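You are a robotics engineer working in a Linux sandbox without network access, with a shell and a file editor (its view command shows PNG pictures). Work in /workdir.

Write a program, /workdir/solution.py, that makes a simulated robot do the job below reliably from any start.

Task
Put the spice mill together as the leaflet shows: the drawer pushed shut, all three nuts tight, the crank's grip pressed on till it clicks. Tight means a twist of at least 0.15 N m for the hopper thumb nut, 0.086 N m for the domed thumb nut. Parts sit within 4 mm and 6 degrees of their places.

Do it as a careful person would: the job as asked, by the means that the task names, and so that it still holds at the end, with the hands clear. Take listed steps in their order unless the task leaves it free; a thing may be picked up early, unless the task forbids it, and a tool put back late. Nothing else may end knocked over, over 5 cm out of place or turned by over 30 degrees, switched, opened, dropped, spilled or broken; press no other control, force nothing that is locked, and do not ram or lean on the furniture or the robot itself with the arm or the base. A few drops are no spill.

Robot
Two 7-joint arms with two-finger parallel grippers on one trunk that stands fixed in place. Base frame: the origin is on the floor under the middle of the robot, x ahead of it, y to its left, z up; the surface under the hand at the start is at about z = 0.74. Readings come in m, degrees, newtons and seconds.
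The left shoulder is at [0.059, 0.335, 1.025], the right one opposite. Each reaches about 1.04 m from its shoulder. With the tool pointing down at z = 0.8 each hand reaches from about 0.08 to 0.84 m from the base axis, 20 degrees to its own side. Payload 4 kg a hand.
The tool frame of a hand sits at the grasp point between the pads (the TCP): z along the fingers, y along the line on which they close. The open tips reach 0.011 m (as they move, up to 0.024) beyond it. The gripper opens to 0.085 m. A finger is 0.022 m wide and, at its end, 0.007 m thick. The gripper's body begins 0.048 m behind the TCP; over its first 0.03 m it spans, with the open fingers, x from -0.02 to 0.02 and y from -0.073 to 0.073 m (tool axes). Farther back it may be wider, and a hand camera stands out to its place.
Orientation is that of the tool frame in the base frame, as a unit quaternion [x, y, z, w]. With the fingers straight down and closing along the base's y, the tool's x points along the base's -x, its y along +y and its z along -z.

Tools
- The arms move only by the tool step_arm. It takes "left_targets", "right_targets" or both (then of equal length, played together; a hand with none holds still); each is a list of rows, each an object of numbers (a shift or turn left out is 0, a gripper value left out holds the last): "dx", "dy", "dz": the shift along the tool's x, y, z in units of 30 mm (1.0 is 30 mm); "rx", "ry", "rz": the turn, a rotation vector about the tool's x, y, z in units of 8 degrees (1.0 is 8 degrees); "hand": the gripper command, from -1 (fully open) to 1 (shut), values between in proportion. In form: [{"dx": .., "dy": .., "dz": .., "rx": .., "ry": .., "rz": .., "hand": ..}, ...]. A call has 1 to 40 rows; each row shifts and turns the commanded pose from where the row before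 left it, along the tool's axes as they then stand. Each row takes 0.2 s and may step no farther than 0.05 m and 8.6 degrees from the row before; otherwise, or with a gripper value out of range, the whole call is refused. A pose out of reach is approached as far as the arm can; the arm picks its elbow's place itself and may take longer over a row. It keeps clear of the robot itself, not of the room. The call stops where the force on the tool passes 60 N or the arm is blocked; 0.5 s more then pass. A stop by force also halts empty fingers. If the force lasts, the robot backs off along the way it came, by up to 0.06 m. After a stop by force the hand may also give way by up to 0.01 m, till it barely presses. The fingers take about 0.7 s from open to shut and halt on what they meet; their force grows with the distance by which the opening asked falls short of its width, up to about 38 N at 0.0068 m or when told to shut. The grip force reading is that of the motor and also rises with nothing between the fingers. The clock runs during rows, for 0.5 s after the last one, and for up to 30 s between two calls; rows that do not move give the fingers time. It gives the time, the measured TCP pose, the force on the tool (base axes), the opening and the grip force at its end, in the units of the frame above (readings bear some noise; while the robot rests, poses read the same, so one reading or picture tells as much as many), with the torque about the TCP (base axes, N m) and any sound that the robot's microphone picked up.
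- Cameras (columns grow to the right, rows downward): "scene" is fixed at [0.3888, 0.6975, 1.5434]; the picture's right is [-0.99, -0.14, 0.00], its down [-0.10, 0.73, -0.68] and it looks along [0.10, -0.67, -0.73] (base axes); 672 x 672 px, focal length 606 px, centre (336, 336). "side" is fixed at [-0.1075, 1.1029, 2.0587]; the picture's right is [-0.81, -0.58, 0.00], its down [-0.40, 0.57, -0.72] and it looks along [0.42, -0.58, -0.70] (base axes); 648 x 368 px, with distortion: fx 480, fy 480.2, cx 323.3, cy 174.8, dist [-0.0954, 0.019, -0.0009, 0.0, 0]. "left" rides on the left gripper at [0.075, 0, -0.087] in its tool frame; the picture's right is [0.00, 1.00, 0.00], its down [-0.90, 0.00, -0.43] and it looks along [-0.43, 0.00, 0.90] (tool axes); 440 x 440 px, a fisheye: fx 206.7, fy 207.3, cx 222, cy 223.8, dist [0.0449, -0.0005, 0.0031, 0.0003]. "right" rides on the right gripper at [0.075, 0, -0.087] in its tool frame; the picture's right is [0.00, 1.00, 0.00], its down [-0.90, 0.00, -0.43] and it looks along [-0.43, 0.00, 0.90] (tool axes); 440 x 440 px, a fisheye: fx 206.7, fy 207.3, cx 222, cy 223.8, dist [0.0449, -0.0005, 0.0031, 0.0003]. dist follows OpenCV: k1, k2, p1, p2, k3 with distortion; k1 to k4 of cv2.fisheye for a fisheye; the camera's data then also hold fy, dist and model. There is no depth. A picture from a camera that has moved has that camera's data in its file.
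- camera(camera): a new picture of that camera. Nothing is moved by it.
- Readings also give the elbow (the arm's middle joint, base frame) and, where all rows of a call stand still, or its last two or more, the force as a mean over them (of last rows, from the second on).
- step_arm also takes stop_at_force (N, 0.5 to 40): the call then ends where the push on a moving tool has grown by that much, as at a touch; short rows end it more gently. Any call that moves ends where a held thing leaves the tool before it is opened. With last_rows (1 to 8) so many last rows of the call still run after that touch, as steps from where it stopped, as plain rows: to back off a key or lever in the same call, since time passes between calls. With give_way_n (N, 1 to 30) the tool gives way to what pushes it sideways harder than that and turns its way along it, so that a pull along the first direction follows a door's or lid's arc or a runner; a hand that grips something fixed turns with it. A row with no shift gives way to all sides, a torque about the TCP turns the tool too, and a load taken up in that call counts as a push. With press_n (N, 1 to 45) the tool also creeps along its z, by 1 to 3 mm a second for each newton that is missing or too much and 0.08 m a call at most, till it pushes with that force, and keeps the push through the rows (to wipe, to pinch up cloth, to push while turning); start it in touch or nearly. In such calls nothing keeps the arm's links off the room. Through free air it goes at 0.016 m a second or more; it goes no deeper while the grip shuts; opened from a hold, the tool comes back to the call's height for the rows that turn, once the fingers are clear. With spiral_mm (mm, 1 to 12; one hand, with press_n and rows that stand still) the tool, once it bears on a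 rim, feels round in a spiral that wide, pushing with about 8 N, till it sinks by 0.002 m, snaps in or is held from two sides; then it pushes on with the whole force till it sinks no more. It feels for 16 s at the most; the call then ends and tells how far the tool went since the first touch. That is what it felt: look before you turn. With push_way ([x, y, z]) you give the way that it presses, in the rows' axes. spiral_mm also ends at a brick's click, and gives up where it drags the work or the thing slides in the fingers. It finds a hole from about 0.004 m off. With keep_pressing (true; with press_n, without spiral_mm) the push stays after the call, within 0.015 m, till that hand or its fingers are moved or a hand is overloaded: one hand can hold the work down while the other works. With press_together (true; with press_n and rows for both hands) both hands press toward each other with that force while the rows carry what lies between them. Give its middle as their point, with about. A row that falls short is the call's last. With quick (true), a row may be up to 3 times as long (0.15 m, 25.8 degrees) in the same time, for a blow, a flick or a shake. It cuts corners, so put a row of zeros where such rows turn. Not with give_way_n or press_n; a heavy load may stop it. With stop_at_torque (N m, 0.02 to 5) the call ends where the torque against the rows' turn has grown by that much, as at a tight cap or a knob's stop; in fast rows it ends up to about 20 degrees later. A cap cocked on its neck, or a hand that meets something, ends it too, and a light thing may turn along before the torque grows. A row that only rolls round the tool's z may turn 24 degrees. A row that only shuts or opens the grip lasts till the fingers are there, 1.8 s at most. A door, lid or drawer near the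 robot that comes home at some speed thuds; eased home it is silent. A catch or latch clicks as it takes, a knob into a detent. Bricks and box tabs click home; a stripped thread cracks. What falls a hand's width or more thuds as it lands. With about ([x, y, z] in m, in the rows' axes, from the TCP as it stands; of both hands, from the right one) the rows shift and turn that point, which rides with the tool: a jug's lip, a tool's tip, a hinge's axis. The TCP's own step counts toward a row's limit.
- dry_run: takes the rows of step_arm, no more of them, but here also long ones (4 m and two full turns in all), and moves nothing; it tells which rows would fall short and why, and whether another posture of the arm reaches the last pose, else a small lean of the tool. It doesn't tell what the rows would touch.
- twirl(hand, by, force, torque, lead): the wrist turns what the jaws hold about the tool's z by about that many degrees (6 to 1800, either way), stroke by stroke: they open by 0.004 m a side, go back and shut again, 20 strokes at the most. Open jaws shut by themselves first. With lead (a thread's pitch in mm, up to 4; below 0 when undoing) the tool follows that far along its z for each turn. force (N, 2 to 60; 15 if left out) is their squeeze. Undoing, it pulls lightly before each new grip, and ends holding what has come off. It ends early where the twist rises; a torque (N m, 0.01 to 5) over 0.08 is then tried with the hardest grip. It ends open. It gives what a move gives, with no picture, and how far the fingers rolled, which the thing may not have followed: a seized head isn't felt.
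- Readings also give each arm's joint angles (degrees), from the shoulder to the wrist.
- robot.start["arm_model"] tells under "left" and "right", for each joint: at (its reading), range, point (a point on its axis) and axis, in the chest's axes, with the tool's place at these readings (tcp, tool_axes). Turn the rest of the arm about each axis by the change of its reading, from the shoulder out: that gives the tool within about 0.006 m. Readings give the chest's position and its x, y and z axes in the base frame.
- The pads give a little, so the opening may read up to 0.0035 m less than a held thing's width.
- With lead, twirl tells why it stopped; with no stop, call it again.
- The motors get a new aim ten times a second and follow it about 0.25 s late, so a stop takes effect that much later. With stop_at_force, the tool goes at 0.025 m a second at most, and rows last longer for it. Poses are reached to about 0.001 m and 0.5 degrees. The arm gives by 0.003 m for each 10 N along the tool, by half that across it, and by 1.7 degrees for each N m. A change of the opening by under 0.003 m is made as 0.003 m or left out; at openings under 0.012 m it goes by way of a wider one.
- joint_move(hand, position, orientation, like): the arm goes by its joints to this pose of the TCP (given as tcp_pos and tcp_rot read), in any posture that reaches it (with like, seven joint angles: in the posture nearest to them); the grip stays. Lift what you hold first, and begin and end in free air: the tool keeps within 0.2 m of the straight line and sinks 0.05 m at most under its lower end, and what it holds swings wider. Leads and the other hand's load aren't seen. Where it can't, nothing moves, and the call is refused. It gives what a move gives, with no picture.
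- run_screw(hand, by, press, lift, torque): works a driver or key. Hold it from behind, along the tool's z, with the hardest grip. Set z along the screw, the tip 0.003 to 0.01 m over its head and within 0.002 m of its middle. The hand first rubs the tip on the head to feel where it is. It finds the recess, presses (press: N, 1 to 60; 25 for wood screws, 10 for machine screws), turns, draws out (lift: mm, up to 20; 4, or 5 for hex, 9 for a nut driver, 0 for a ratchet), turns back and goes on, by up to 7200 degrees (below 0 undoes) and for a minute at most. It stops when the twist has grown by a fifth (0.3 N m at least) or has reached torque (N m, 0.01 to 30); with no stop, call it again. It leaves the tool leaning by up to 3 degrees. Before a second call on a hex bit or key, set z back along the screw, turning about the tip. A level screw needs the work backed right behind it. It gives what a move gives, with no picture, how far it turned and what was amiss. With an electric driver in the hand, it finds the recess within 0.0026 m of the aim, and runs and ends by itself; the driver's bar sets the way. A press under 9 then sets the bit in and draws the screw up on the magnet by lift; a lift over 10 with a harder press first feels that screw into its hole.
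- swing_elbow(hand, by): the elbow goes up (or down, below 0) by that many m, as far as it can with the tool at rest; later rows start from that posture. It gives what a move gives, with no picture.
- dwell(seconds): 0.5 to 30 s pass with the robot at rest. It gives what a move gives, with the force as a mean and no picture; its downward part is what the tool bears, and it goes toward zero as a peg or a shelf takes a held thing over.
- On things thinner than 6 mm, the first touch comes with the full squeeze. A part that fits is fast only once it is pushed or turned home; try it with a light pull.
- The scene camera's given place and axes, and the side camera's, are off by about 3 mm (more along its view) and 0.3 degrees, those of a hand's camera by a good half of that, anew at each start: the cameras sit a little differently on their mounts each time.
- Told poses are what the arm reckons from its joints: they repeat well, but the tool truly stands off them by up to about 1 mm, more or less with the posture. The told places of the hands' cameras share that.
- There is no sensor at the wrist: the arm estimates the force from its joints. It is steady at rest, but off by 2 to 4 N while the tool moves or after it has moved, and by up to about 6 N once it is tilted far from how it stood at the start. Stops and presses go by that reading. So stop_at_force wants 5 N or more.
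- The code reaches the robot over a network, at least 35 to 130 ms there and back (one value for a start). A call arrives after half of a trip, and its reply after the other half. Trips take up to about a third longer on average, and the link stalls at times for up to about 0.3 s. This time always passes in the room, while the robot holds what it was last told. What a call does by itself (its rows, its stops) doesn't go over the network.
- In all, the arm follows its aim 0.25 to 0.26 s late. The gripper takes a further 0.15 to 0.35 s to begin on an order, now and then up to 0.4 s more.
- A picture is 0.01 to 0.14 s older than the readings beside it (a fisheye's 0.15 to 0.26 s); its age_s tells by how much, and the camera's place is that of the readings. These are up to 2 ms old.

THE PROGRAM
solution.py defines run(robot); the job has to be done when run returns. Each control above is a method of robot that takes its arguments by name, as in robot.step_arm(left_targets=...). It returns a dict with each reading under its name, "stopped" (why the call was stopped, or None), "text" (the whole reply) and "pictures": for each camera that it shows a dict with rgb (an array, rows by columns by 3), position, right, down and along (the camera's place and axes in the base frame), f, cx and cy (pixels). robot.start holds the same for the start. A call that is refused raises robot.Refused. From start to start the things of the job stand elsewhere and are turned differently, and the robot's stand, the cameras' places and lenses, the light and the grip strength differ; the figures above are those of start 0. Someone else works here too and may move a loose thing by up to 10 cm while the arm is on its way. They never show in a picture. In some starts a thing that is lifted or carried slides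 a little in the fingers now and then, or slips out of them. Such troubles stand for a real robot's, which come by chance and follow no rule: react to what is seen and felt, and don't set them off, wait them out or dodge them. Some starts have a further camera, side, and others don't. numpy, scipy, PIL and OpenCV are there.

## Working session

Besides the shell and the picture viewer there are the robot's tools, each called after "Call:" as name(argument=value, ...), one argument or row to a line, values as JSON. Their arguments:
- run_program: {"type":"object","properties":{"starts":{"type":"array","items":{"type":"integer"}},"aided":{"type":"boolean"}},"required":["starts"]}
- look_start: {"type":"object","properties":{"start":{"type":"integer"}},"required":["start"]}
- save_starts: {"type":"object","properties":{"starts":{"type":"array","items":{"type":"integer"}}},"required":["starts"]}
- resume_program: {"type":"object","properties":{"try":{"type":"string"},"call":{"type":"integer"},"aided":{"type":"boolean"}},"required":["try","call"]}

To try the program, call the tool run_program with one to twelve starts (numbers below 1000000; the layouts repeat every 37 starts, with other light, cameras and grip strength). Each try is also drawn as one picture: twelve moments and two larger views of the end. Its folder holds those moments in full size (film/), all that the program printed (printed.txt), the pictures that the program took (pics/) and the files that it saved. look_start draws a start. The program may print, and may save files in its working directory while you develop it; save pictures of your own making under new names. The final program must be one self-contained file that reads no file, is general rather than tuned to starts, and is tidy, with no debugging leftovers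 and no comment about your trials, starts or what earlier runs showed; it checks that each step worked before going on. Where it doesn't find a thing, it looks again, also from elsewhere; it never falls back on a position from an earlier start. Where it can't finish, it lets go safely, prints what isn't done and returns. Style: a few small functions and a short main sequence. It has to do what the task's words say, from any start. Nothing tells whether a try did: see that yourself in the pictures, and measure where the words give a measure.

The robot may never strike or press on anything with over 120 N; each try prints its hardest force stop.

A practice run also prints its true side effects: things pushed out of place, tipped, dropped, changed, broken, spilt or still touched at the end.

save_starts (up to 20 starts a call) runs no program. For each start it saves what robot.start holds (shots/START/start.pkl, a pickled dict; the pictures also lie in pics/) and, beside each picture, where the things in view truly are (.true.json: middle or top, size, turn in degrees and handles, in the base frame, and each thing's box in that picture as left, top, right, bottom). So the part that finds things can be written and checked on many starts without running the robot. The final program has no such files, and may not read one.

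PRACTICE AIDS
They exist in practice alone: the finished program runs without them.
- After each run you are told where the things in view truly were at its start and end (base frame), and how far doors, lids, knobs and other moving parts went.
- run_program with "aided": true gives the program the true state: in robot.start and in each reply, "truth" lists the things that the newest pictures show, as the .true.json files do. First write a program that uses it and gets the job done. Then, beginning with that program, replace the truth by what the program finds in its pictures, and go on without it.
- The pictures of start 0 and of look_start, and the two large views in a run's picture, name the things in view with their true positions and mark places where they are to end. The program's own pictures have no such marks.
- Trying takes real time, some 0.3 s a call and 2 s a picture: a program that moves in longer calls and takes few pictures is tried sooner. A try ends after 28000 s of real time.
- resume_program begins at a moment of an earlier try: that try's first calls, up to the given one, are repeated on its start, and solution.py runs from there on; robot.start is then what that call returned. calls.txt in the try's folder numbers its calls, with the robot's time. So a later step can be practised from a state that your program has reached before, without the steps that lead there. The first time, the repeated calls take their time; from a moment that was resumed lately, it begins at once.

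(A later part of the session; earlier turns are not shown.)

View /workdir/shots/24/pics/000_scene.png

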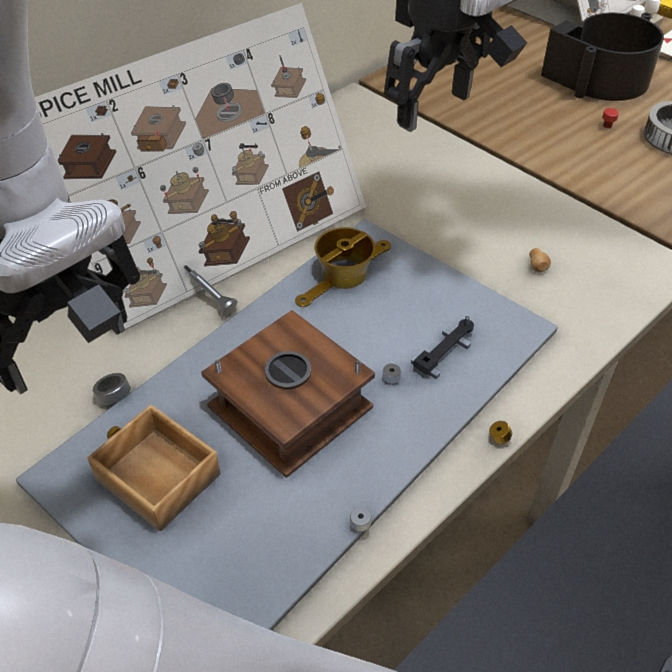

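```bash
cd /workdir; cat > tools/base.py <<'E'
import numpy as np, cv2, json, pickle, time
from scipy.spatial.transform import Rotation as Rot
CAM_P=np.array([0.075,0,-0.087])
def unit(v):
    v=np.asarray(v,float); return v/np.linalg.norm(v)
def Rz(a): return Rot.from_euler('z',a,degrees=True).as_matrix()
def Ry(a): return Rot.from_euler('y',a,degrees=True).as_matrix()
def Rx(a): return Rot.from_euler('x',a,degrees=True).as_matrix()
DOWN=np.diag([-1.,1,-1])
class Bot:
    def __init__(s,robot):
        s.r=robot; s.last=robot.start; s.n=0; s.log=[]
    def pose(s,h):
        return np.array(s.last[h+'_tcp_pos']),Rot.from_quat(s.last[h+'_tcp_rot']).as_matrix()
    def rows(s,p0,R0,p1,R1,step=0.045,turn=8.0,hand=None):
        rv=Rot.from_matrix(R0.T@R1).as_rotvec()
        n=int(max(1,np.ceil(np.linalg.norm(p1-p0)/step),np.ceil(np.degrees(np.linalg.norm(rv))/turn)))
        out=[];R=R0
        for i in range(n):
            d=R.T@(p1-p0)/n/0.03; r=np.degrees(rv)/n/8
            row=dict(dx=d[0],dy=d[1],dz=d[2],rx=r[0],ry=r[1],rz=r[2])
            if hand is not None: row['hand']=hand
            out.append({k:float(v) for k,v in row.items()}); R=R@Rot.from_rotvec(rv/n).as_matrix()
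        return out
    def step(s,h,rows,**kw):
        s.last=s.r.step_arm(**{h+'_targets':rows},**kw); return s.last
    def move(s,h,p,R,step=0.045,turn=8.0,hand=None,**kw):
        p0,R0=s.pose(h); rows=s.rows(p0,R0,np.array(p,float),R,step,turn,hand)
        for i in range(0,len(rows),40):
            s.step(h,rows[i:i+40],**kw)
            if s.last['stopped']: break
        p1,R1=s.pose(h)
        print('move',h,np.round(p,4),'err',np.round((p1-p)*1000,1),round(np.degrees(Rot.from_matrix(R1.T@R).magnitude()),2),s.last['stopped'],s.last[h+'_joint angles'],list(s.last.get('pictures',{})))
        return s.last
    def snap(s,c,name):
        r=s.r.camera(camera=c); p=r['pictures'][c]
        pickle.dump((p,r.get('truth')),open(name+'.pkl','wb')); cv2.imwrite(name+'.png',p['rgb'][:,:,::-1]); return p
def look_R(d,yaw=0):
    # tool rotation for which the hand camera looks along d
    d=unit(d); right=unit(np.cross([0,0,1],d)) if abs(d[2])<0.999 else Rz(yaw)@np.array([0,1,0.])
    down=np.cross(d,right)
    C=np.stack([right,down,d],1)
    Ct=np.stack([[0,1,0],unit([-0.903,0,-0.43]),unit([-0.43,0,0.903])],1)
    return C@Ct.T
E
cat tools/base.py > solution.py; cat >> solution.py <<'E'
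def run(robot):
    b=Bot(robot)
    T=robot.start['truth']; print(T)
    lf=np.array([0.779,-0.086,0.873]); n=Rz(-96+90)@np.array([1,0,0.]); t=np.cross([0,0,1],n)
    d=unit(n*np.cos(np.radians(38))+np.array([0,0,-np.sin(np.radians(38))]))
    R=look_R(d)
    print(R)
    b.move('left',[0.35,0.35,1.1],DOWN)
    k=0
    up=np.cross(d,t)
    R=R@Ry(-15)
    for u,v,D in [(0,0,0.28),(0.12,0.06,0.17),(0,0.06,0.17),(-0.12,0.06,0.17),(-0.12,-0.04,0.19),(0,-0.04,0.19),(0.12,-0.04,0.19)]:
        c=lf+t*u+up*v-d*D
        r=b.move('right',c-R@CAM_P,R)
        if k==0: print(r['text'])
        b.snap('right',f'leaf{k}'); k+=1
E
python3 - <<'E'
import sys; sys.path.insert(0,'/workdir/tools')
from base import *
n=Rz(-6)@np.array([1,0,0.])
d=unit(n*np.cos(np.radians(38))+np.array([0,0,-np.sin(np.radians(38))]))
print(look_R(d)); print(look_R([0.43,0,-0.903])); print(look_R(d)@Ry(-15), look_R(d)@Ry(15))
E
```

```text
[[-0.88974774  0.10452846  0.4443228 ]
 [ 0.09351626  0.9945219  -0.04670021]
 [-0.44677026  0.         -0.89464872]]
[[-1.00000000e+00  0.00000000e+00  2.14449817e-17]
 [ 0.00000000e+00  1.00000000e+00  0.00000000e+00]
 [ 2.14449817e-17  0.00000000e+00 -1.00000000e+00]]
[[-0.74443112  0.10452846  0.65946653]
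 [ 0.07824286  0.9945219  -0.06931273]
 [-0.66309906  0.         -0.74853166]] [[-0.97442953  0.10452846  0.19889921]
 [ 0.10241667  0.9945219  -0.02090515]
 [-0.1999948   0.         -0.97979696]]
```

Call:
run_program(
  starts=[24],
  aided=true,
)

```text
start 24: the program ran to its end; ended at 13 s after 15 calls; force stops 0; side effects: none; picture: runs/003_start24/film.png
truly, at the start (base frame, m): mill case middle [0.455, 0.056, 0.794], turned -180.0 degrees; mill drawer middle [0.494, 0.226, 0.774], turned 97.0 degrees; grinding ring middle [0.625, 0.192, 0.754], turned -7.0 degrees; mill spindle middle [0.671, 0.007, 0.767], turned 100.0 degrees; hopper middle [0.574, -0.153, 0.779], turned -90.0 degrees; mill crank middle [0.385, -0.143, 0.77], turned -86.0 degrees; hopper thumb nut middle [0.288, 0.107, 0.76], turned -8.0 degrees; hopper thumb nut middle [0.401, -0.061, 0.76], turned -5.0 degrees; domed thumb nut middle [0.256, -0.093, 0.751], turned -2.0 degrees; crank grip middle [0.403, -0.367, 0.753], turned -39.0 degrees; leaflet middle [0.779, -0.086, 0.873], turned -96.0 degrees; grey work board middle [0.453, 0.029, 0.75], turned -86.0 degrees
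truly, at the end (base frame, m): mill case middle [0.455, 0.056, 0.794], turned -180.0 degrees; mill drawer middle [0.494, 0.226, 0.774], turned 97.0 degrees; grinding ring middle [0.625, 0.192, 0.754], turned -7.0 degrees; mill spindle middle [0.671, 0.007, 0.767], turned 100.0 degrees; hopper middle [0.574, -0.153, 0.779], turned -90.0 degrees; mill crank middle [0.385, -0.143, 0.77], turned -86.0 degrees; hopper thumb nut middle [0.288, 0.107, 0.76], turned -8.0 degrees; hopper thumb nut middle [0.401, -0.061, 0.76], turned -5.0 degrees; domed thumb nut middle [0.256, -0.093, 0.751], turned -2.0 degrees; crank grip middle [0.403, -0.367, 0.753], turned -39.0 degrees; leaflet middle [0.779, -0.086, 0.873], turned -96.0 degrees; grey work board middle [0.453, 0.029, 0.75], turned -86.0 degrees
': [0.401, -0.061, 0.76], 'size': [0.022, 0.022, 0.017], 'yaw': -5.0, 'tilt': 0, 'foot_top_z': [0.752, 0.769]}, {'name': 'domed thumb nut', 'centre': [0.256, -0.093, 0.751], 'size': [0.024, 0.024, 0.021], 'yaw': -2.0, 'tilt': 153, 'foot_top_z': [0.734, 0.768]}, {'name': 'crank grip', 'centre': [0.403, -0.367, 0.753], 'size': [0.027, 0.027, 0.036], 'yaw': -39.0, 'tilt': 78, 'foot_top_z': [0.736, 0.77]}, {'name': 'leaflet', 'centre': [0.779, -0.086, 0.873], 'size': [0.42, 0.193, 0.265], 'yaw': -96.0, 'tilt': 0, 'foot_top_z': [0.74, 1.005]}, {'name': 'grey work board', 'centre': [0.453, 0.029, 0.75], 'size': [0.6, 0.33, 0.02], 'yaw': -86.0, 'tilt': 0, 'foot_top_z': [0.74, 0.76]}]
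[[-0.88974774  0.10452846  0.4443228 ]
 [ 0.09351626  0.9945219  -0.04670021]
 [-0.44677026  0.         -0.89464872]]
move left [0.35 0.35 1.1 ] err [-0.3  0.5 -0.1] 0.28 None [104.0, -37.3, 60.9, 101.0, 32.4, 97.7, 135.9] []
move right [ 0.6728 -0.0748  1.03  ] err [-0.1 -0.6 -0.8] 0.63 None [10.4, 35.6, -39.9, 83.2, 67.1, 55.0, 99.5] []
time: 3.1
left_tcp_pos: [0.35, 0.3501, 1.0999]
left_tcp_rot: [-0.001, 1.0, 0.001, -0.001]
left_ft_force: [0.0, -0.3, 0.2]
left_wrist_torque: [0.09, 0.05, 0.05]
left_grip_width: 0.0853
left_gripper_force: 0.0
left_joint angles: [104.5, -37.2, 61.3, 100.8, 32.3, 97.9, 136.0]
left_elbow: [0.131, 0.5701, 1.3641]
right_tcp_pos: [0.6727, -0.0754, 1.0292]
right_tcp_rot: [0.05, 0.935, -0.02, 0.349]
right_ft_force: [0.8, 0.7, 0.5]
right_wrist_torque: [-0.16, 0.15, -0.09]
right_grip_width: 0.0853
right_gripper_force: 0.0
right_joint angles: [10.4, 35.6, -39.9, 83.2, 67.1, 55.0, 99.5]
right_elbow: [0.299, -0.2931, 1.3699]
right joints allow a turn about the tool's z of: [360.0, -80.0]
chest position: [-0.0001, 0.0001, 1.0249]
chest axes: [[1.0, 0.0, 0.0], [0.0, 1.0, 0.0], [0.0, 0.0, 1.0]]
move right [0.8083 0.0316 1.0096] err [-0.4  1.4  1.8] 0.6 None [25.7, 60.2, -37.9, 35.9, 67.9, 66.1, 119.4] []
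move right [ 0.7957 -0.0878  1.0096] err [ 0.9 -0.4 -0.7] 0.26 None [9.1, 49.6, -40.0, 61.5, 68.4, 55.3, 114.0] []
move right [ 0.7832 -0.2071  1.0096] err [-0.5 -0.7  0.7] 0.18 None [-6.1, 42.6, -41.0, 75.7, 66.4, 45.4, 116.8] []
move right [ 0.7063 -0.199   0.9431] err [-0.4  0.9 -0.7] 0.18 None [-3.0, 38.0, -34.7, 96.6, 81.4, 36.5, 91.0] []
move right [ 0.7188 -0.0797  0.9431] err [ 0.1 -0.6  0.3] 0.44 None [10.4, 45.1, -36.4, 82.9, 77.0, 48.3, 92.5] []
move right [0.7314 0.0397 0.9431] err [-0.7  0.  -0.6] 0.2 None [24.7, 54.2, -35.0, 63.0, 73.7, 58.2, 96.7] []
```

```bash
cd /workdir; ls runs/003_start24 runs/003_start24/pics; cat runs/003_start24/calls.txt | cut -c1-200 | head -5; python3 -c "
import cv2,numpy as np
d='runs/003_start24/'
I=[cv2.resize(cv2.imread(d+f'leaf{k}.png')[20:340,40:400],None,fx=2,fy=2,interpolation=cv2.INTER_CUBIC)[::-1,::-1] for k in [1,3,6,4]]
cv2.imwrite('/tmp/a.png',np.vstack([np.hstack(I[:2]),np.hstack(I[2:])]))"
```

```text
runs/003_start24:
calls.txt
film
film.png
leaf0.pkl
leaf0.png
leaf1.pkl
leaf1.png
leaf2.pkl
leaf2.png
leaf3.pkl
leaf3.png
leaf4.pkl
leaf4.png
leaf5.pkl
leaf5.png
leaf6.pkl
leaf6.png
pics
printed.txt
solution.py

runs/003_start24/pics:
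000_left.json
000_left.png
000_right.json
000_right.png
000_scene.json
000_scene.png
000_side.json
000_side.png
003_right.json
003_right.png
005_right.json
005_right.png
008_right.json
008_right.png
010_right.json
010_right.png
012_right.json
012_right.png
014_right.json
014_right.png
017_right.json
017_right.png
1 1.4 s step_arm
2 3.1 s step_arm
3 3.2 s camera
4 4.8 s step_arm
5 4.9 s camera
```

View /tmp/a.png

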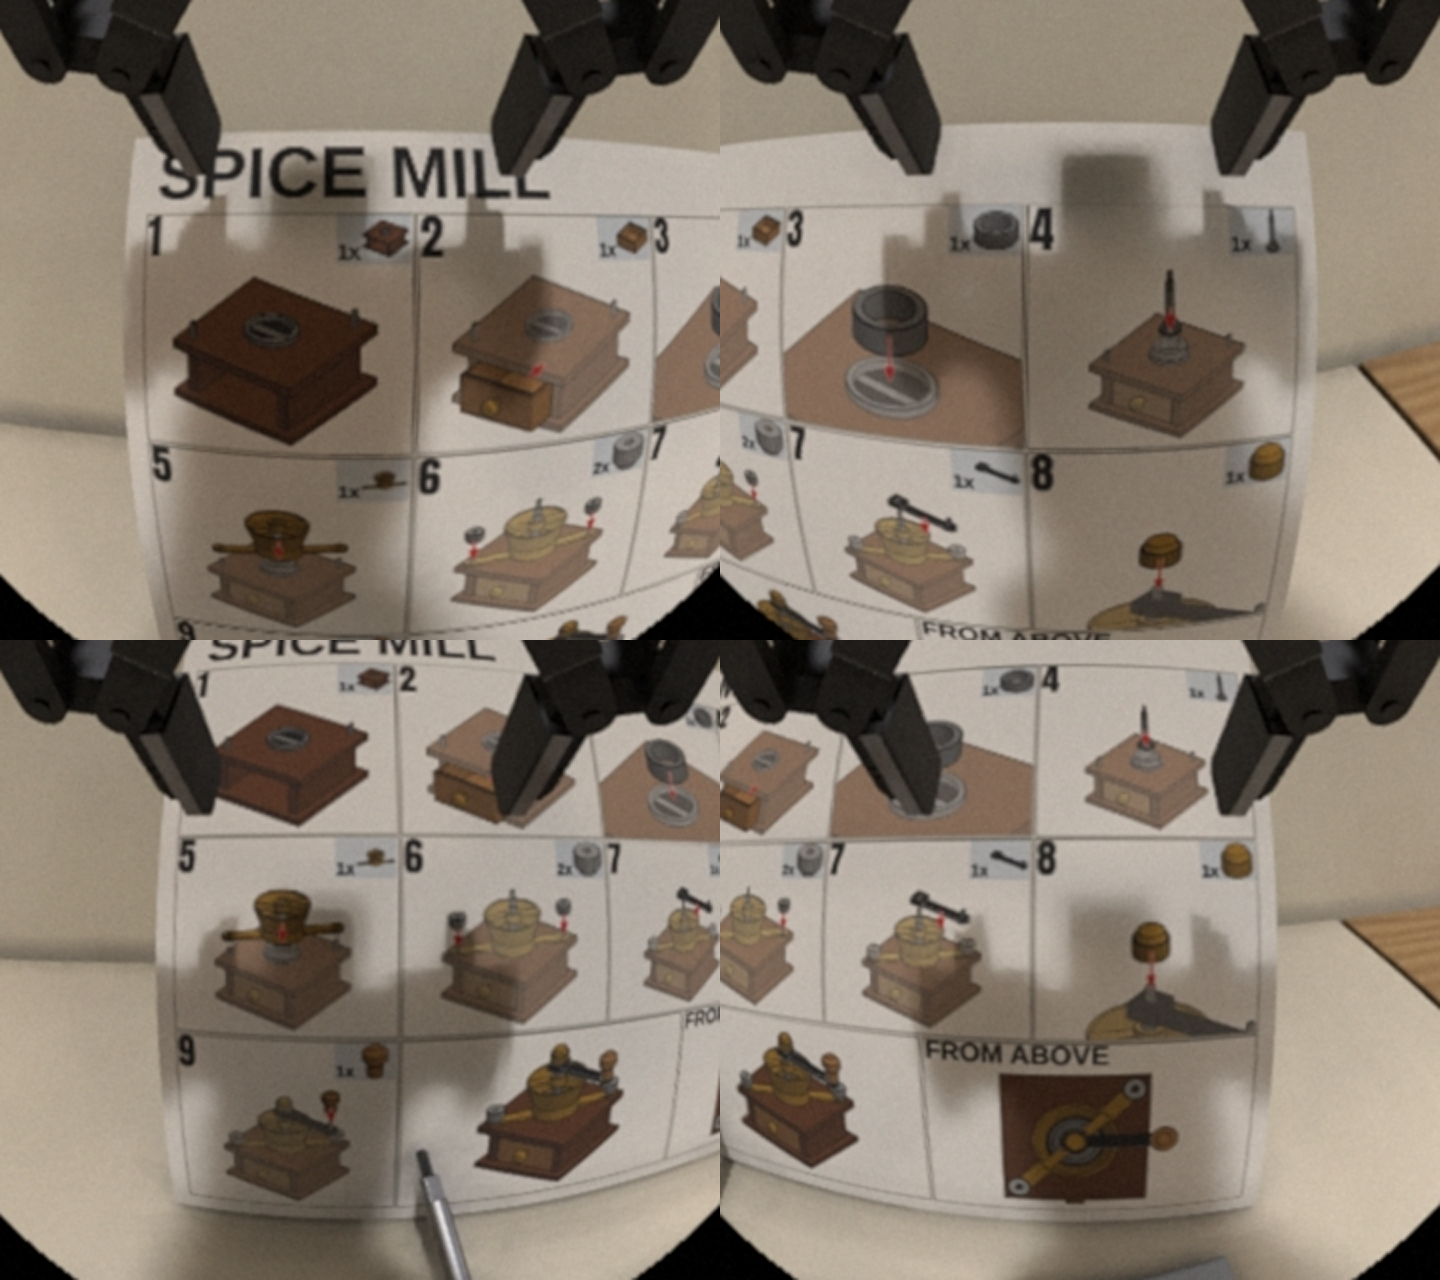

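```bash
cd /workdir; cat tools/base.py > solution.py; cat >> solution.py <<'E'
def find(T,name,k=0): return [t for t in T if t['name']==name][k]
def view(b,h,c,az,tilt,D,name,zmin=0.80):
    # tool leaning by tilt (camera lower), target on camera's axis
    R=Rz(az)@DOWN@Ry(-tilt)
    d=R@unit([-0.43,0,0.903])
    p=c-d*D-R@CAM_P
    while p[2]<zmin: p=p-d*0.003
    p0,R0=b.pose(h)
    b.move(h,[p0[0],p0[1],max(p0[2],0.89)],R0)
    b.move(h,[p[0],p[1],max(p[2],0.89)],R)
    b.move(h,p,R)
    b.snap(h,name)
def run(robot):
    b=Bot(robot)
    T=robot.start['truth']
    b.move('left',[0.35,0.45,1.1],DOWN)
    for n,k in [('hopper',0),('crank grip',0),('mill crank',0),('grinding ring',0),('domed thumb nut',0),('hopper thumb nut',1),('hopper thumb nut',0)]:
        t=find(T,n,k); c=np.array(t['centre'])
        for j,(az,tilt) in enumerate([(0,-25),(0,20),(70,20)]):
            view(b,'right',c,az,tilt,0.11,n.replace(' ','_')+f'{k}_{j}',zmin=0.835 if n in('hopper','crank grip') else 0.855 if n=='grinding ring' else 0.80)
    b.move('right',[0.35,-0.3,1.1],DOWN)
    for n,k in [('mill spindle',0),('mill drawer',0),('mill case',0)]:
        t=find(T,n,k); c=np.array(t['centre'])
        for j,(az,tilt) in enumerate([(0,-25),(0,25),(-70,25)]):
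            view(b,'left',c,az,tilt,0.11,n.replace(' ','_')+f'{k}_{j}',zmin=0.865)
E
```

```text
(no output)
```

Call:
run_program(
  starts=[0],
  aided=true,
)

```text
start 0: the program ran to its end; ended at 149 s after 122 calls; force stops 0; side effects: none; picture: runs/004_start0/film.png
truly, at the start (base frame, m): mill case middle [0.664, 0.124, 0.794], turned 76.0 degrees; mill drawer middle [0.685, 0.33, 0.774], turned -3.0 degrees; grinding ring middle [0.624, 0.007, 0.76], turned 91.0 degrees; mill spindle middle [0.6, 0.378, 0.795], turned 96.0 degrees; hopper middle [0.63, -0.166, 0.779], turned -96.0 degrees; mill crank middle [0.457, -0.038, 0.77], turned -96.0 degrees; hopper thumb nut middle [0.367, 0.11, 0.751], turned -96.0 degrees; hopper thumb nut middle [0.406, 0.167, 0.76], turned -137.0 degrees; domed thumb nut middle [0.492, 0.161, 0.762], turned -119.0 degrees; crank grip middle [0.529, -0.124, 0.765], turned 111.0 degrees; grey work board middle [0.553, 0.12, 0.75], turned -96.0 degrees
truly, at the end (base frame, m): mill case middle [0.664, 0.124, 0.794], turned 76.0 degrees; mill drawer middle [0.685, 0.33, 0.774], turned -3.0 degrees; grinding ring middle [0.624, 0.007, 0.76], turned 91.0 degrees; mill spindle middle [0.6, 0.378, 0.795], turned 96.0 degrees; hopper middle [0.63, -0.166, 0.779], turned -96.0 degrees; mill crank middle [0.457, -0.038, 0.77], turned -96.0 degrees; hopper thumb nut middle [0.367, 0.11, 0.751], turned -96.0 degrees; hopper thumb nut middle [0.454, 0.104, 0.76], turned -126.0 degrees; domed thumb nut middle [0.492, 0.161, 0.762], turned -119.0 degrees; crank grip middle [0.531, -0.123, 0.764], turned 76.0 degrees; grey work board middle [0.553, 0.12, 0.75], turned -96.0 degrees; leaflet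 middle [0.882, 0.125, 0.873], turned -91.0 degrees
0.5621 0.378  0.8656] err [ 0.6  0.1 -0.2] 0.29 None [-47.4, 43.1, -61.0, 115.5, 77.1, 36.2, 118.9] []
move left [0.5627 0.3781 0.89  ] err [-0.7  0.4  0.4] 0.0 None [-49.6, 41.2, -64.5, 114.0, 71.3, 38.6, 124.0] []
move left [0.587  0.4136 0.89  ] err [-10.3 -15.   -0.2] 29.61 None [-58.0, 86.4, -111.1, 101.2, 84.1, 84.7, 175.4] []
move left [0.587  0.4136 0.8656] err [-10.3 -14.3  23.2] 28.85 None [-51.4, 97.2, -126.0, 100.8, 93.4, 101.9, 175.4] []
move left [0.5767 0.3993 0.89  ] err [0.1 0.  0.5] 0.11 None [-51.9, 96.2, -124.8, 100.7, 92.5, 100.6, 175.3] []
move left [0.7146 0.33   0.89  ] err [-30.6  14.   -0.3] 13.92 None [-9.6, 79.2, -99.5, 21.0, 90.5, 117.5, 175.7] []
move left [0.7146 0.33   0.8664] err [-30.4  14.5  22.5] 14.01 None [-9.8, 79.3, -99.5, 21.4, 90.5, 117.4, 175.5] []
move left [0.6842 0.3445 0.89  ] err [0.1 0.1 0.1] 0.0 None [-9.7, 79.2, -99.4, 21.3, 90.5, 117.5, 175.6] []
move left [0.6216 0.33   0.89  ] err [-0.1 -0.1  0.3] 0.39 None [-41.8, 75.9, -99.5, 103.9, 96.8, 84.7, 115.8] []
move left [0.6216 0.33   0.8656] err [-0.5 -1.7 -0.6] 0.39 None [-41.6, 77.7, -97.1, 104.8, 98.7, 83.0, 114.7] []
move left [0.6211 0.3283 0.89  ] err [0.1 1.  1.2] 0.0 None [-41.6, 75.8, -99.7, 103.2, 96.0, 84.9, 116.3] []
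move left [0.6633 0.3896 0.89  ] err [-18.2 -26.4  -0.7] 31.05 None [-47.0, 87.8, -112.0, 89.9, 89.4, 87.0, 175.4] []
move left [0.6633 0.3896 0.8656] err [-18.2 -26.4  24. ] 31.18 None [-47.0, 87.8, -111.9, 89.9, 89.4, 87.0, 175.3] []
move left [0.6451 0.3632 0.89  ] err [ 0.  -0.1 -0.5] 0.0 None [-47.0, 87.8, -111.9, 89.9, 89.4, 87.0, 175.3] []
move left [0.6937 0.124  0.89  ] err [-11.3  51.9   0.4] 13.92 None [11.2, 78.0, -91.1, 4.2, 85.1, 115.7, 171.8] []
move left [0.6937 0.124  0.8654] err [-11.2  51.9  25. ] 13.92 None [11.2, 78.0, -91.1, 4.2, 85.1, 115.7, 171.8] []
move left [0.6825 0.1759 0.8904] err [0.  0.1 0. ] 0.0 None [11.2, 78.0, -91.1, 4.2, 85.1, 115.7, 171.8] []
move left [0.6238 0.124  0.89  ] err [0.  0.5 0. ] 0.33 None [-13.4, 69.3, -88.5, 93.5, 94.1, 83.5, 98.3] []
move left [0.6238 0.124  0.8665] err [-0.5 -0.8 -1. ] 0.31 None [-13.3, 71.0, -86.5, 94.9, 96.0, 81.5, 97.2] []
move left [0.6233 0.1232 0.89  ] err [-0.2  0.2  0.9] 0.16 None [-13.5, 69.4, -88.9, 93.5, 94.0, 83.5, 99.0] []
move left [0.6502 0.1618 0.89  ] err [-5.2 -7.   0. ] 13.36 None [-26.5, 83.5, -105.4, 86.0, 86.5, 80.7, 175.5] []
move left [0.6502 0.1618 0.8665] err [-5.5 -6.6 21.9] 13.5 None [-24.0, 89.8, -114.6, 86.1, 93.8, 89.6, 175.2] []
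```

```bash
cd /workdir; cat > tools/mont.py <<'E'
import cv2,numpy as np,sys
def mont(files,out='/tmp/a.png',crop=None,z=2,cols=3,flip=True,gamma=1.0):
    I=[]
    for f in files:
        im=cv2.imread(f) if isinstance(f,str) else f
        if crop: im=im[crop[1]:crop[3],crop[0]:crop[2]]
        if gamma!=1: im=(255*(im/255.)**gamma).astype(np.uint8)
        im=cv2.resize(im,None,fx=z,fy=z,interpolation=cv2.INTER_CUBIC)
        I.append(np.ascontiguousarray(im[::-1,::-1]) if flip else im)
    while len(I)%cols: I.append(np.zeros_like(I[0]))
    cv2.imwrite(out,np.vstack([np.hstack(I[i:i+cols]) for i in range(0,len(I),cols)]))
E
python3 -c "
import sys; sys.path.insert(0,'tools')
from mont import *
d='runs/004_start0/'
mont([d+f'{n}_{j}.png' for n in ['hopper0','mill_crank0'] for j in range(3)],crop=(70,110,370,330),z=1.7,gamma=0.7)
mont([d+f'{n}_{j}.png' for n in ['crank_grip0','grinding_ring0','domed_thumb_nut0','hopper_thumb_nut0'] for j in range(3)],crop=(172,180,272,270),z=3.5,out='/tmp/b.png',gamma=0.7)
"
```

```text
(no output)
```

View /tmp/a.png

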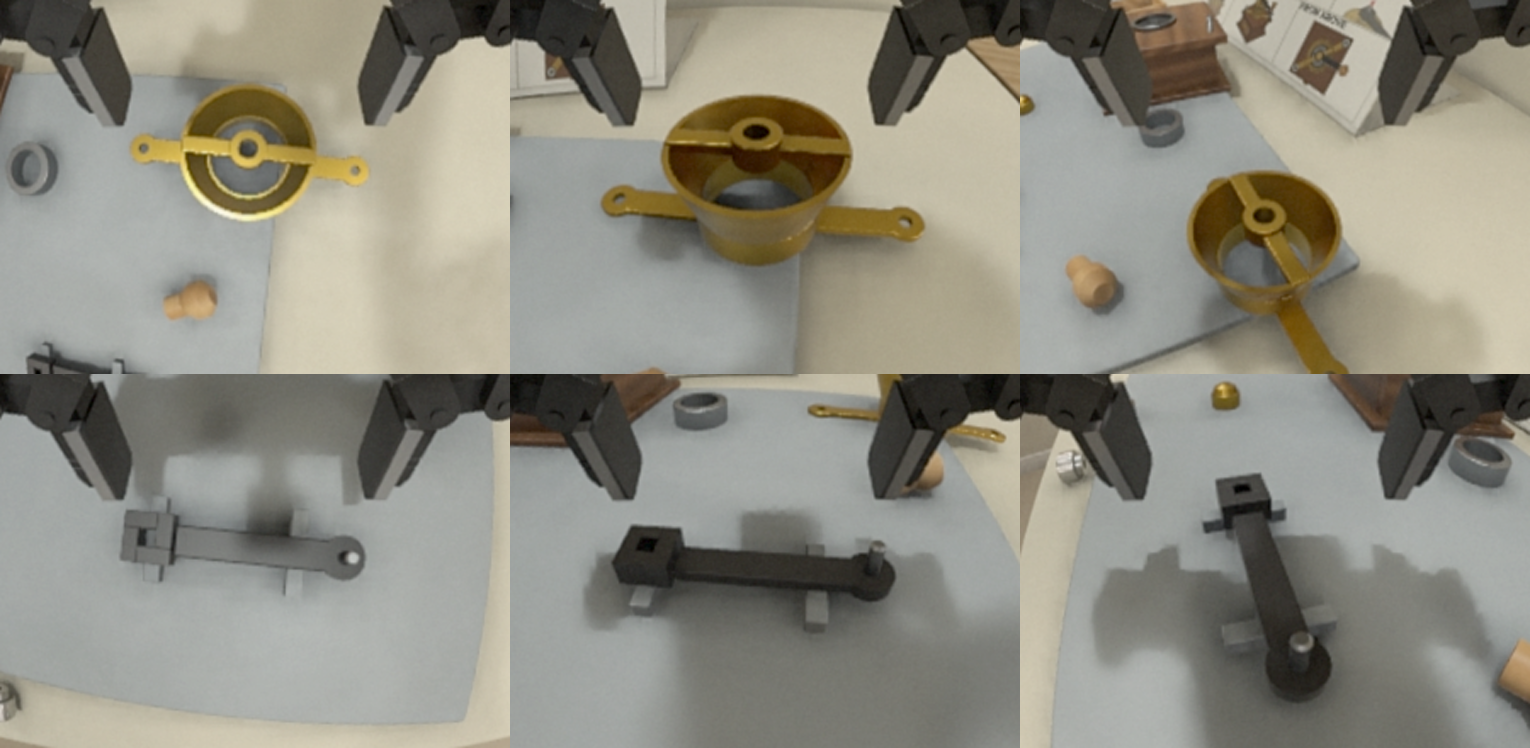

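View /tmp/b.png

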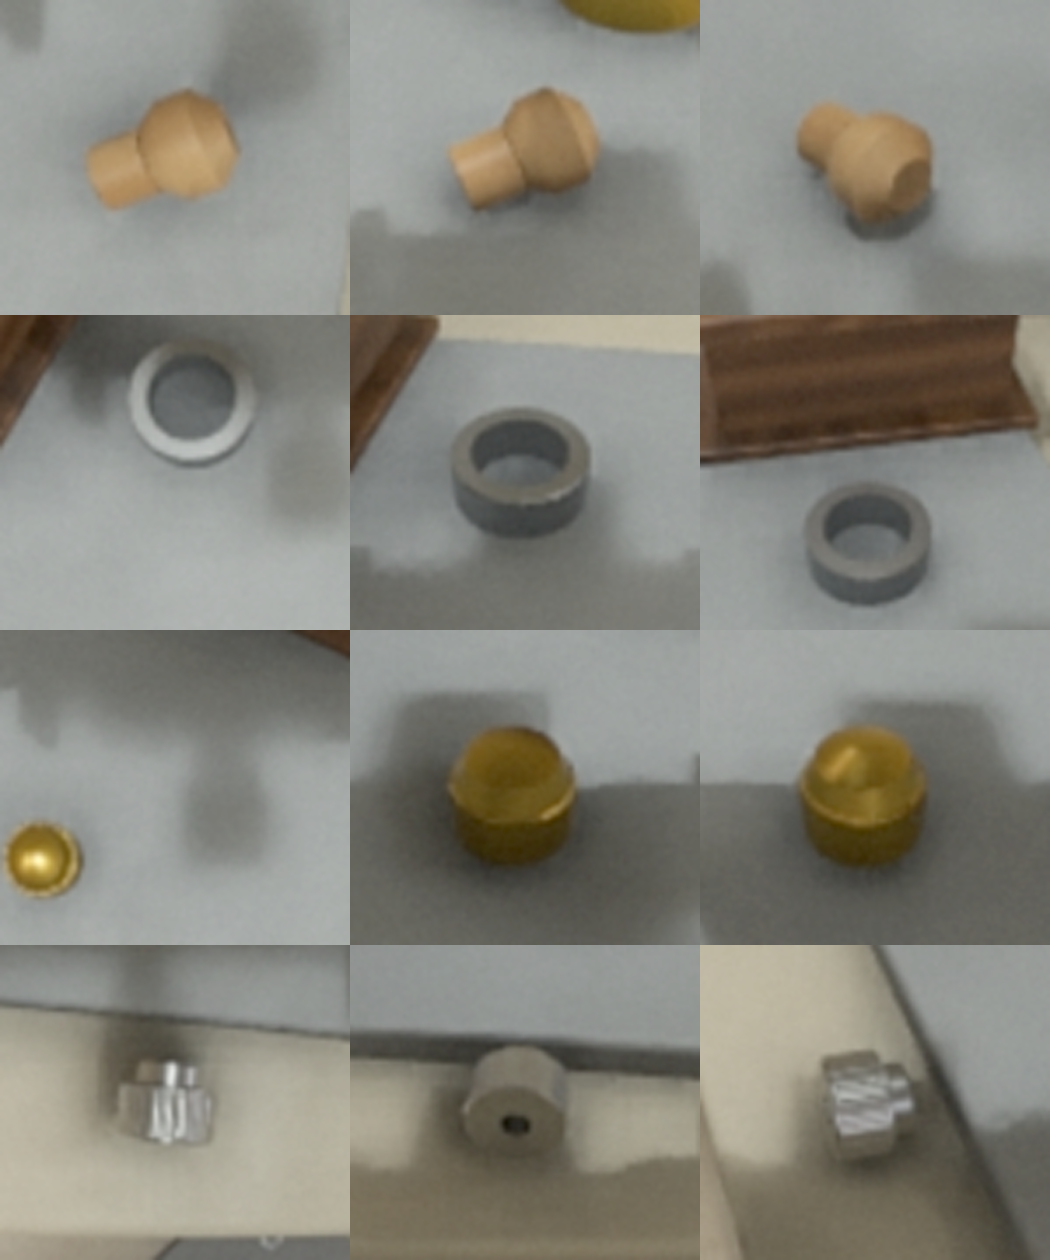

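```bash
cd /workdir; python3 -c "
import sys; sys.path.insert(0,'tools')
from mont import *
d='runs/004_start0/'
mont([d+f'{n}.png' for n in ['mill_spindle0_0','mill_spindle0_1','mill_drawer0_1','mill_drawer0_2','mill_case0_1','mill_case0_2']],crop=(70,90,370,330),z=1.7,gamma=0.7)
"
```

```text
(no output)
```

View /tmp/a.png

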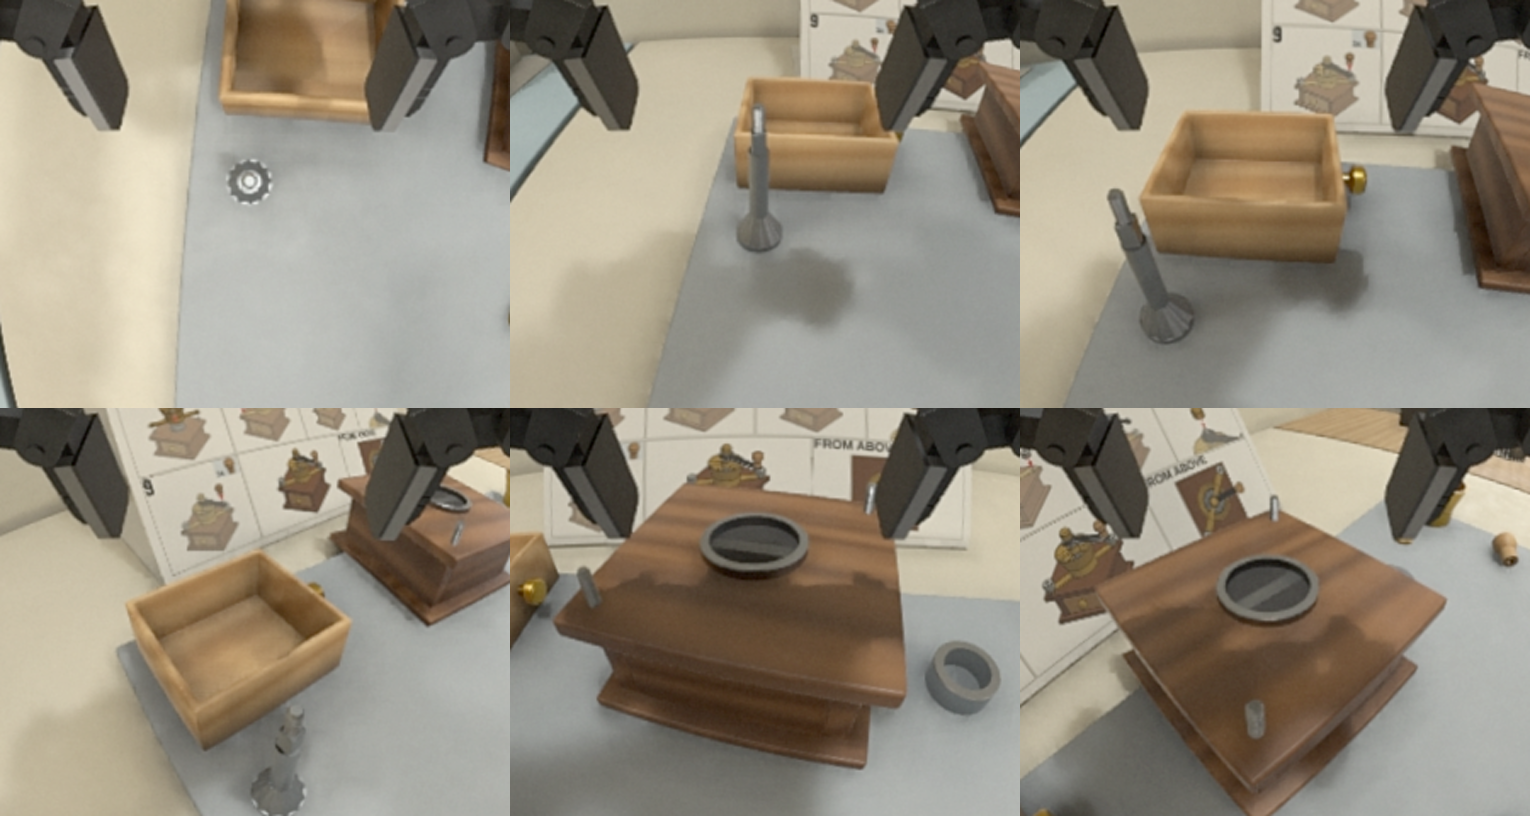

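```bash
cd /workdir; which gcc g++ cc clang; python3 -V; free -g | head -2; python3 -c "
import sys; sys.path.insert(0,'tools')
from mont import *
mont([f'shots/{s}/pics/000_scene.png' for s in [1,2,3,5,6,10,13,18,22,28,31,33]],z=0.55,cols=4,flip=False)
"; grep right runs/004_start0/printed.txt | awk 'NR%3==0' | cut -c1-150
```

```text
Python 3.13.15
               total        used        free      shared  buff/cache   available
Mem:               3           0           3           0           0           3
move right [ 0.6599 -0.166   0.8354] err [-21.4   0.5  58.3] 2.65 None [12.5, 73.3, -7.7, 10.8, 1.4, 117.6, 164.0] []
move right [ 0.6155 -0.166   0.8358] err [-0.4 -0.1 -0.1] 0.18 None [8.5, 40.1, -17.6, 97.4, 38.2, 30.0, 128.3] []
move right [ 0.625  -0.1797  0.8358] err [-1.1  2.3 51.1] 12.58 None [-24.2, 89.5, -115.9, 87.0, 92.9, 95.9, 175.3] []
move right [ 0.5587 -0.124   0.8364] err [-0.4 -0.8 -0.1] 0.34 None [-1.1, 77.3, -74.8, 47.9, 52.3, 105.4, 133.3] []
move right [ 0.4995 -0.124   0.8365] err [-0.8  1.6 -0.1] 0.34 None [-11.0, 55.8, -71.9, 113.2, 84.0, 64.2, 80.3] []
move right [ 0.5189 -0.1517  0.8365] err [-0.4 -0.3 -0.2] 0.57 None [-30.8, 81.0, -97.4, 106.0, 81.5, 75.2, 173.7] []
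move right [ 0.487  -0.038   0.8025] err [-0.6 -0.5  0.2] 0.23 None [3.2, 79.6, -77.6, 60.8, 52.6, 96.2, 117.8] []
move right [ 0.4681 -0.038   0.8016] err [1.  0.6 1.3] 0.3 None [4.6, 60.4, -67.6, 108.9, 86.9, 67.4, 69.4] []
move right [ 0.4608 -0.0275  0.8016] err [-0.2  0.9  0.6] 0.12 None [-13.5, 74.1, -83.9, 109.9, 86.1, 61.0, 152.5] []
move right [0.6535 0.007  0.8554] err [-43.4  -7.3  33.4] 17.88 None [25.5, 77.5, -70.6, 5.2, 59.8, 114.3, 162.1] []
move right [0.5688 0.007  0.8568] err [-0.   0.5 -1.2] 0.26 None [10.3, 55.8, -57.8, 85.3, 71.3, 63.8, 94.3] []
move right [ 0.6051 -0.0448  0.8568] err [-1.7  1.4 30.6] 3.41 None [-9.7, 86.9, -112.1, 80.7, 91.8, 92.3, 175.5] []
move right [0.522  0.161  0.8004] err [ 13.4 -41.7  79.5] 15.62 None [38.8, 79.1, -94.5, 1.2, 82.2, 113.0, 149.6] []
move right [0.4946 0.161  0.802 ] err [ 0.2 -0.1  0.2] 0.5 None [27.9, 78.1, -79.6, 70.9, 95.3, 87.5, 81.6] []
move right [0.4929 0.1634 0.802 ] err [ 0.2  0.7 -1.5] 0.39 None [12.7, 84.4, -91.3, 79.4, 92.5, 73.7, 156.4] []
move right [0.436  0.167  0.8014] err [ 0.7 -0.9 -0. ] 0.27 None [33.6, 86.4, -90.2, 27.3, 66.0, 104.9, 115.1] []
move right [0.4064 0.167  0.8021] err [-0.3 -0.1  0.8] 0.26 None [32.4, 73.9, -75.7, 80.8, 90.2, 86.4, 68.3] []
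move right [0.4062 0.1674 0.8021] err [-0.6 -0.1 -0.2] 0.57 None [15.3, 80.6, -88.0, 91.8, 92.8, 72.0, 141.6] []
move right [0.3969 0.11   0.8014] err [ 0.5  0.  -0.4] 0.12 None [20.2, 83.7, -85.4, 56.6, 57.8, 95.2, 102.5] []
move right [0.3589 0.11   0.8015] err [-0.9  0.5 -0.4] 0.37 None [29.5, 66.8, -71.0, 97.5, 85.6, 79.8, 56.3] []
move right [0.3642 0.1024 0.8015] err [-0.2 -0.2 -0.5] 0.15 None [9.0, 75.6, -84.9, 108.1, 93.1, 67.4, 130.2] []which: no gcc in (/usr/local/sbin:/usr/local/bin:/usr/sbin:/usr/bin:/sbin:/bin)
which: no g++ in (/usr/local/sbin:/usr/local/bin:/usr/sbin:/usr/bin:/sbin:/bin)
which: no cc in (/usr/local/sbin:/usr/local/bin:/usr/sbin:/usr/bin:/sbin:/bin)
which: no clang in (/usr/local/sbin:/usr/local/bin:/usr/sbin:/usr/bin:/sbin:/bin)
```

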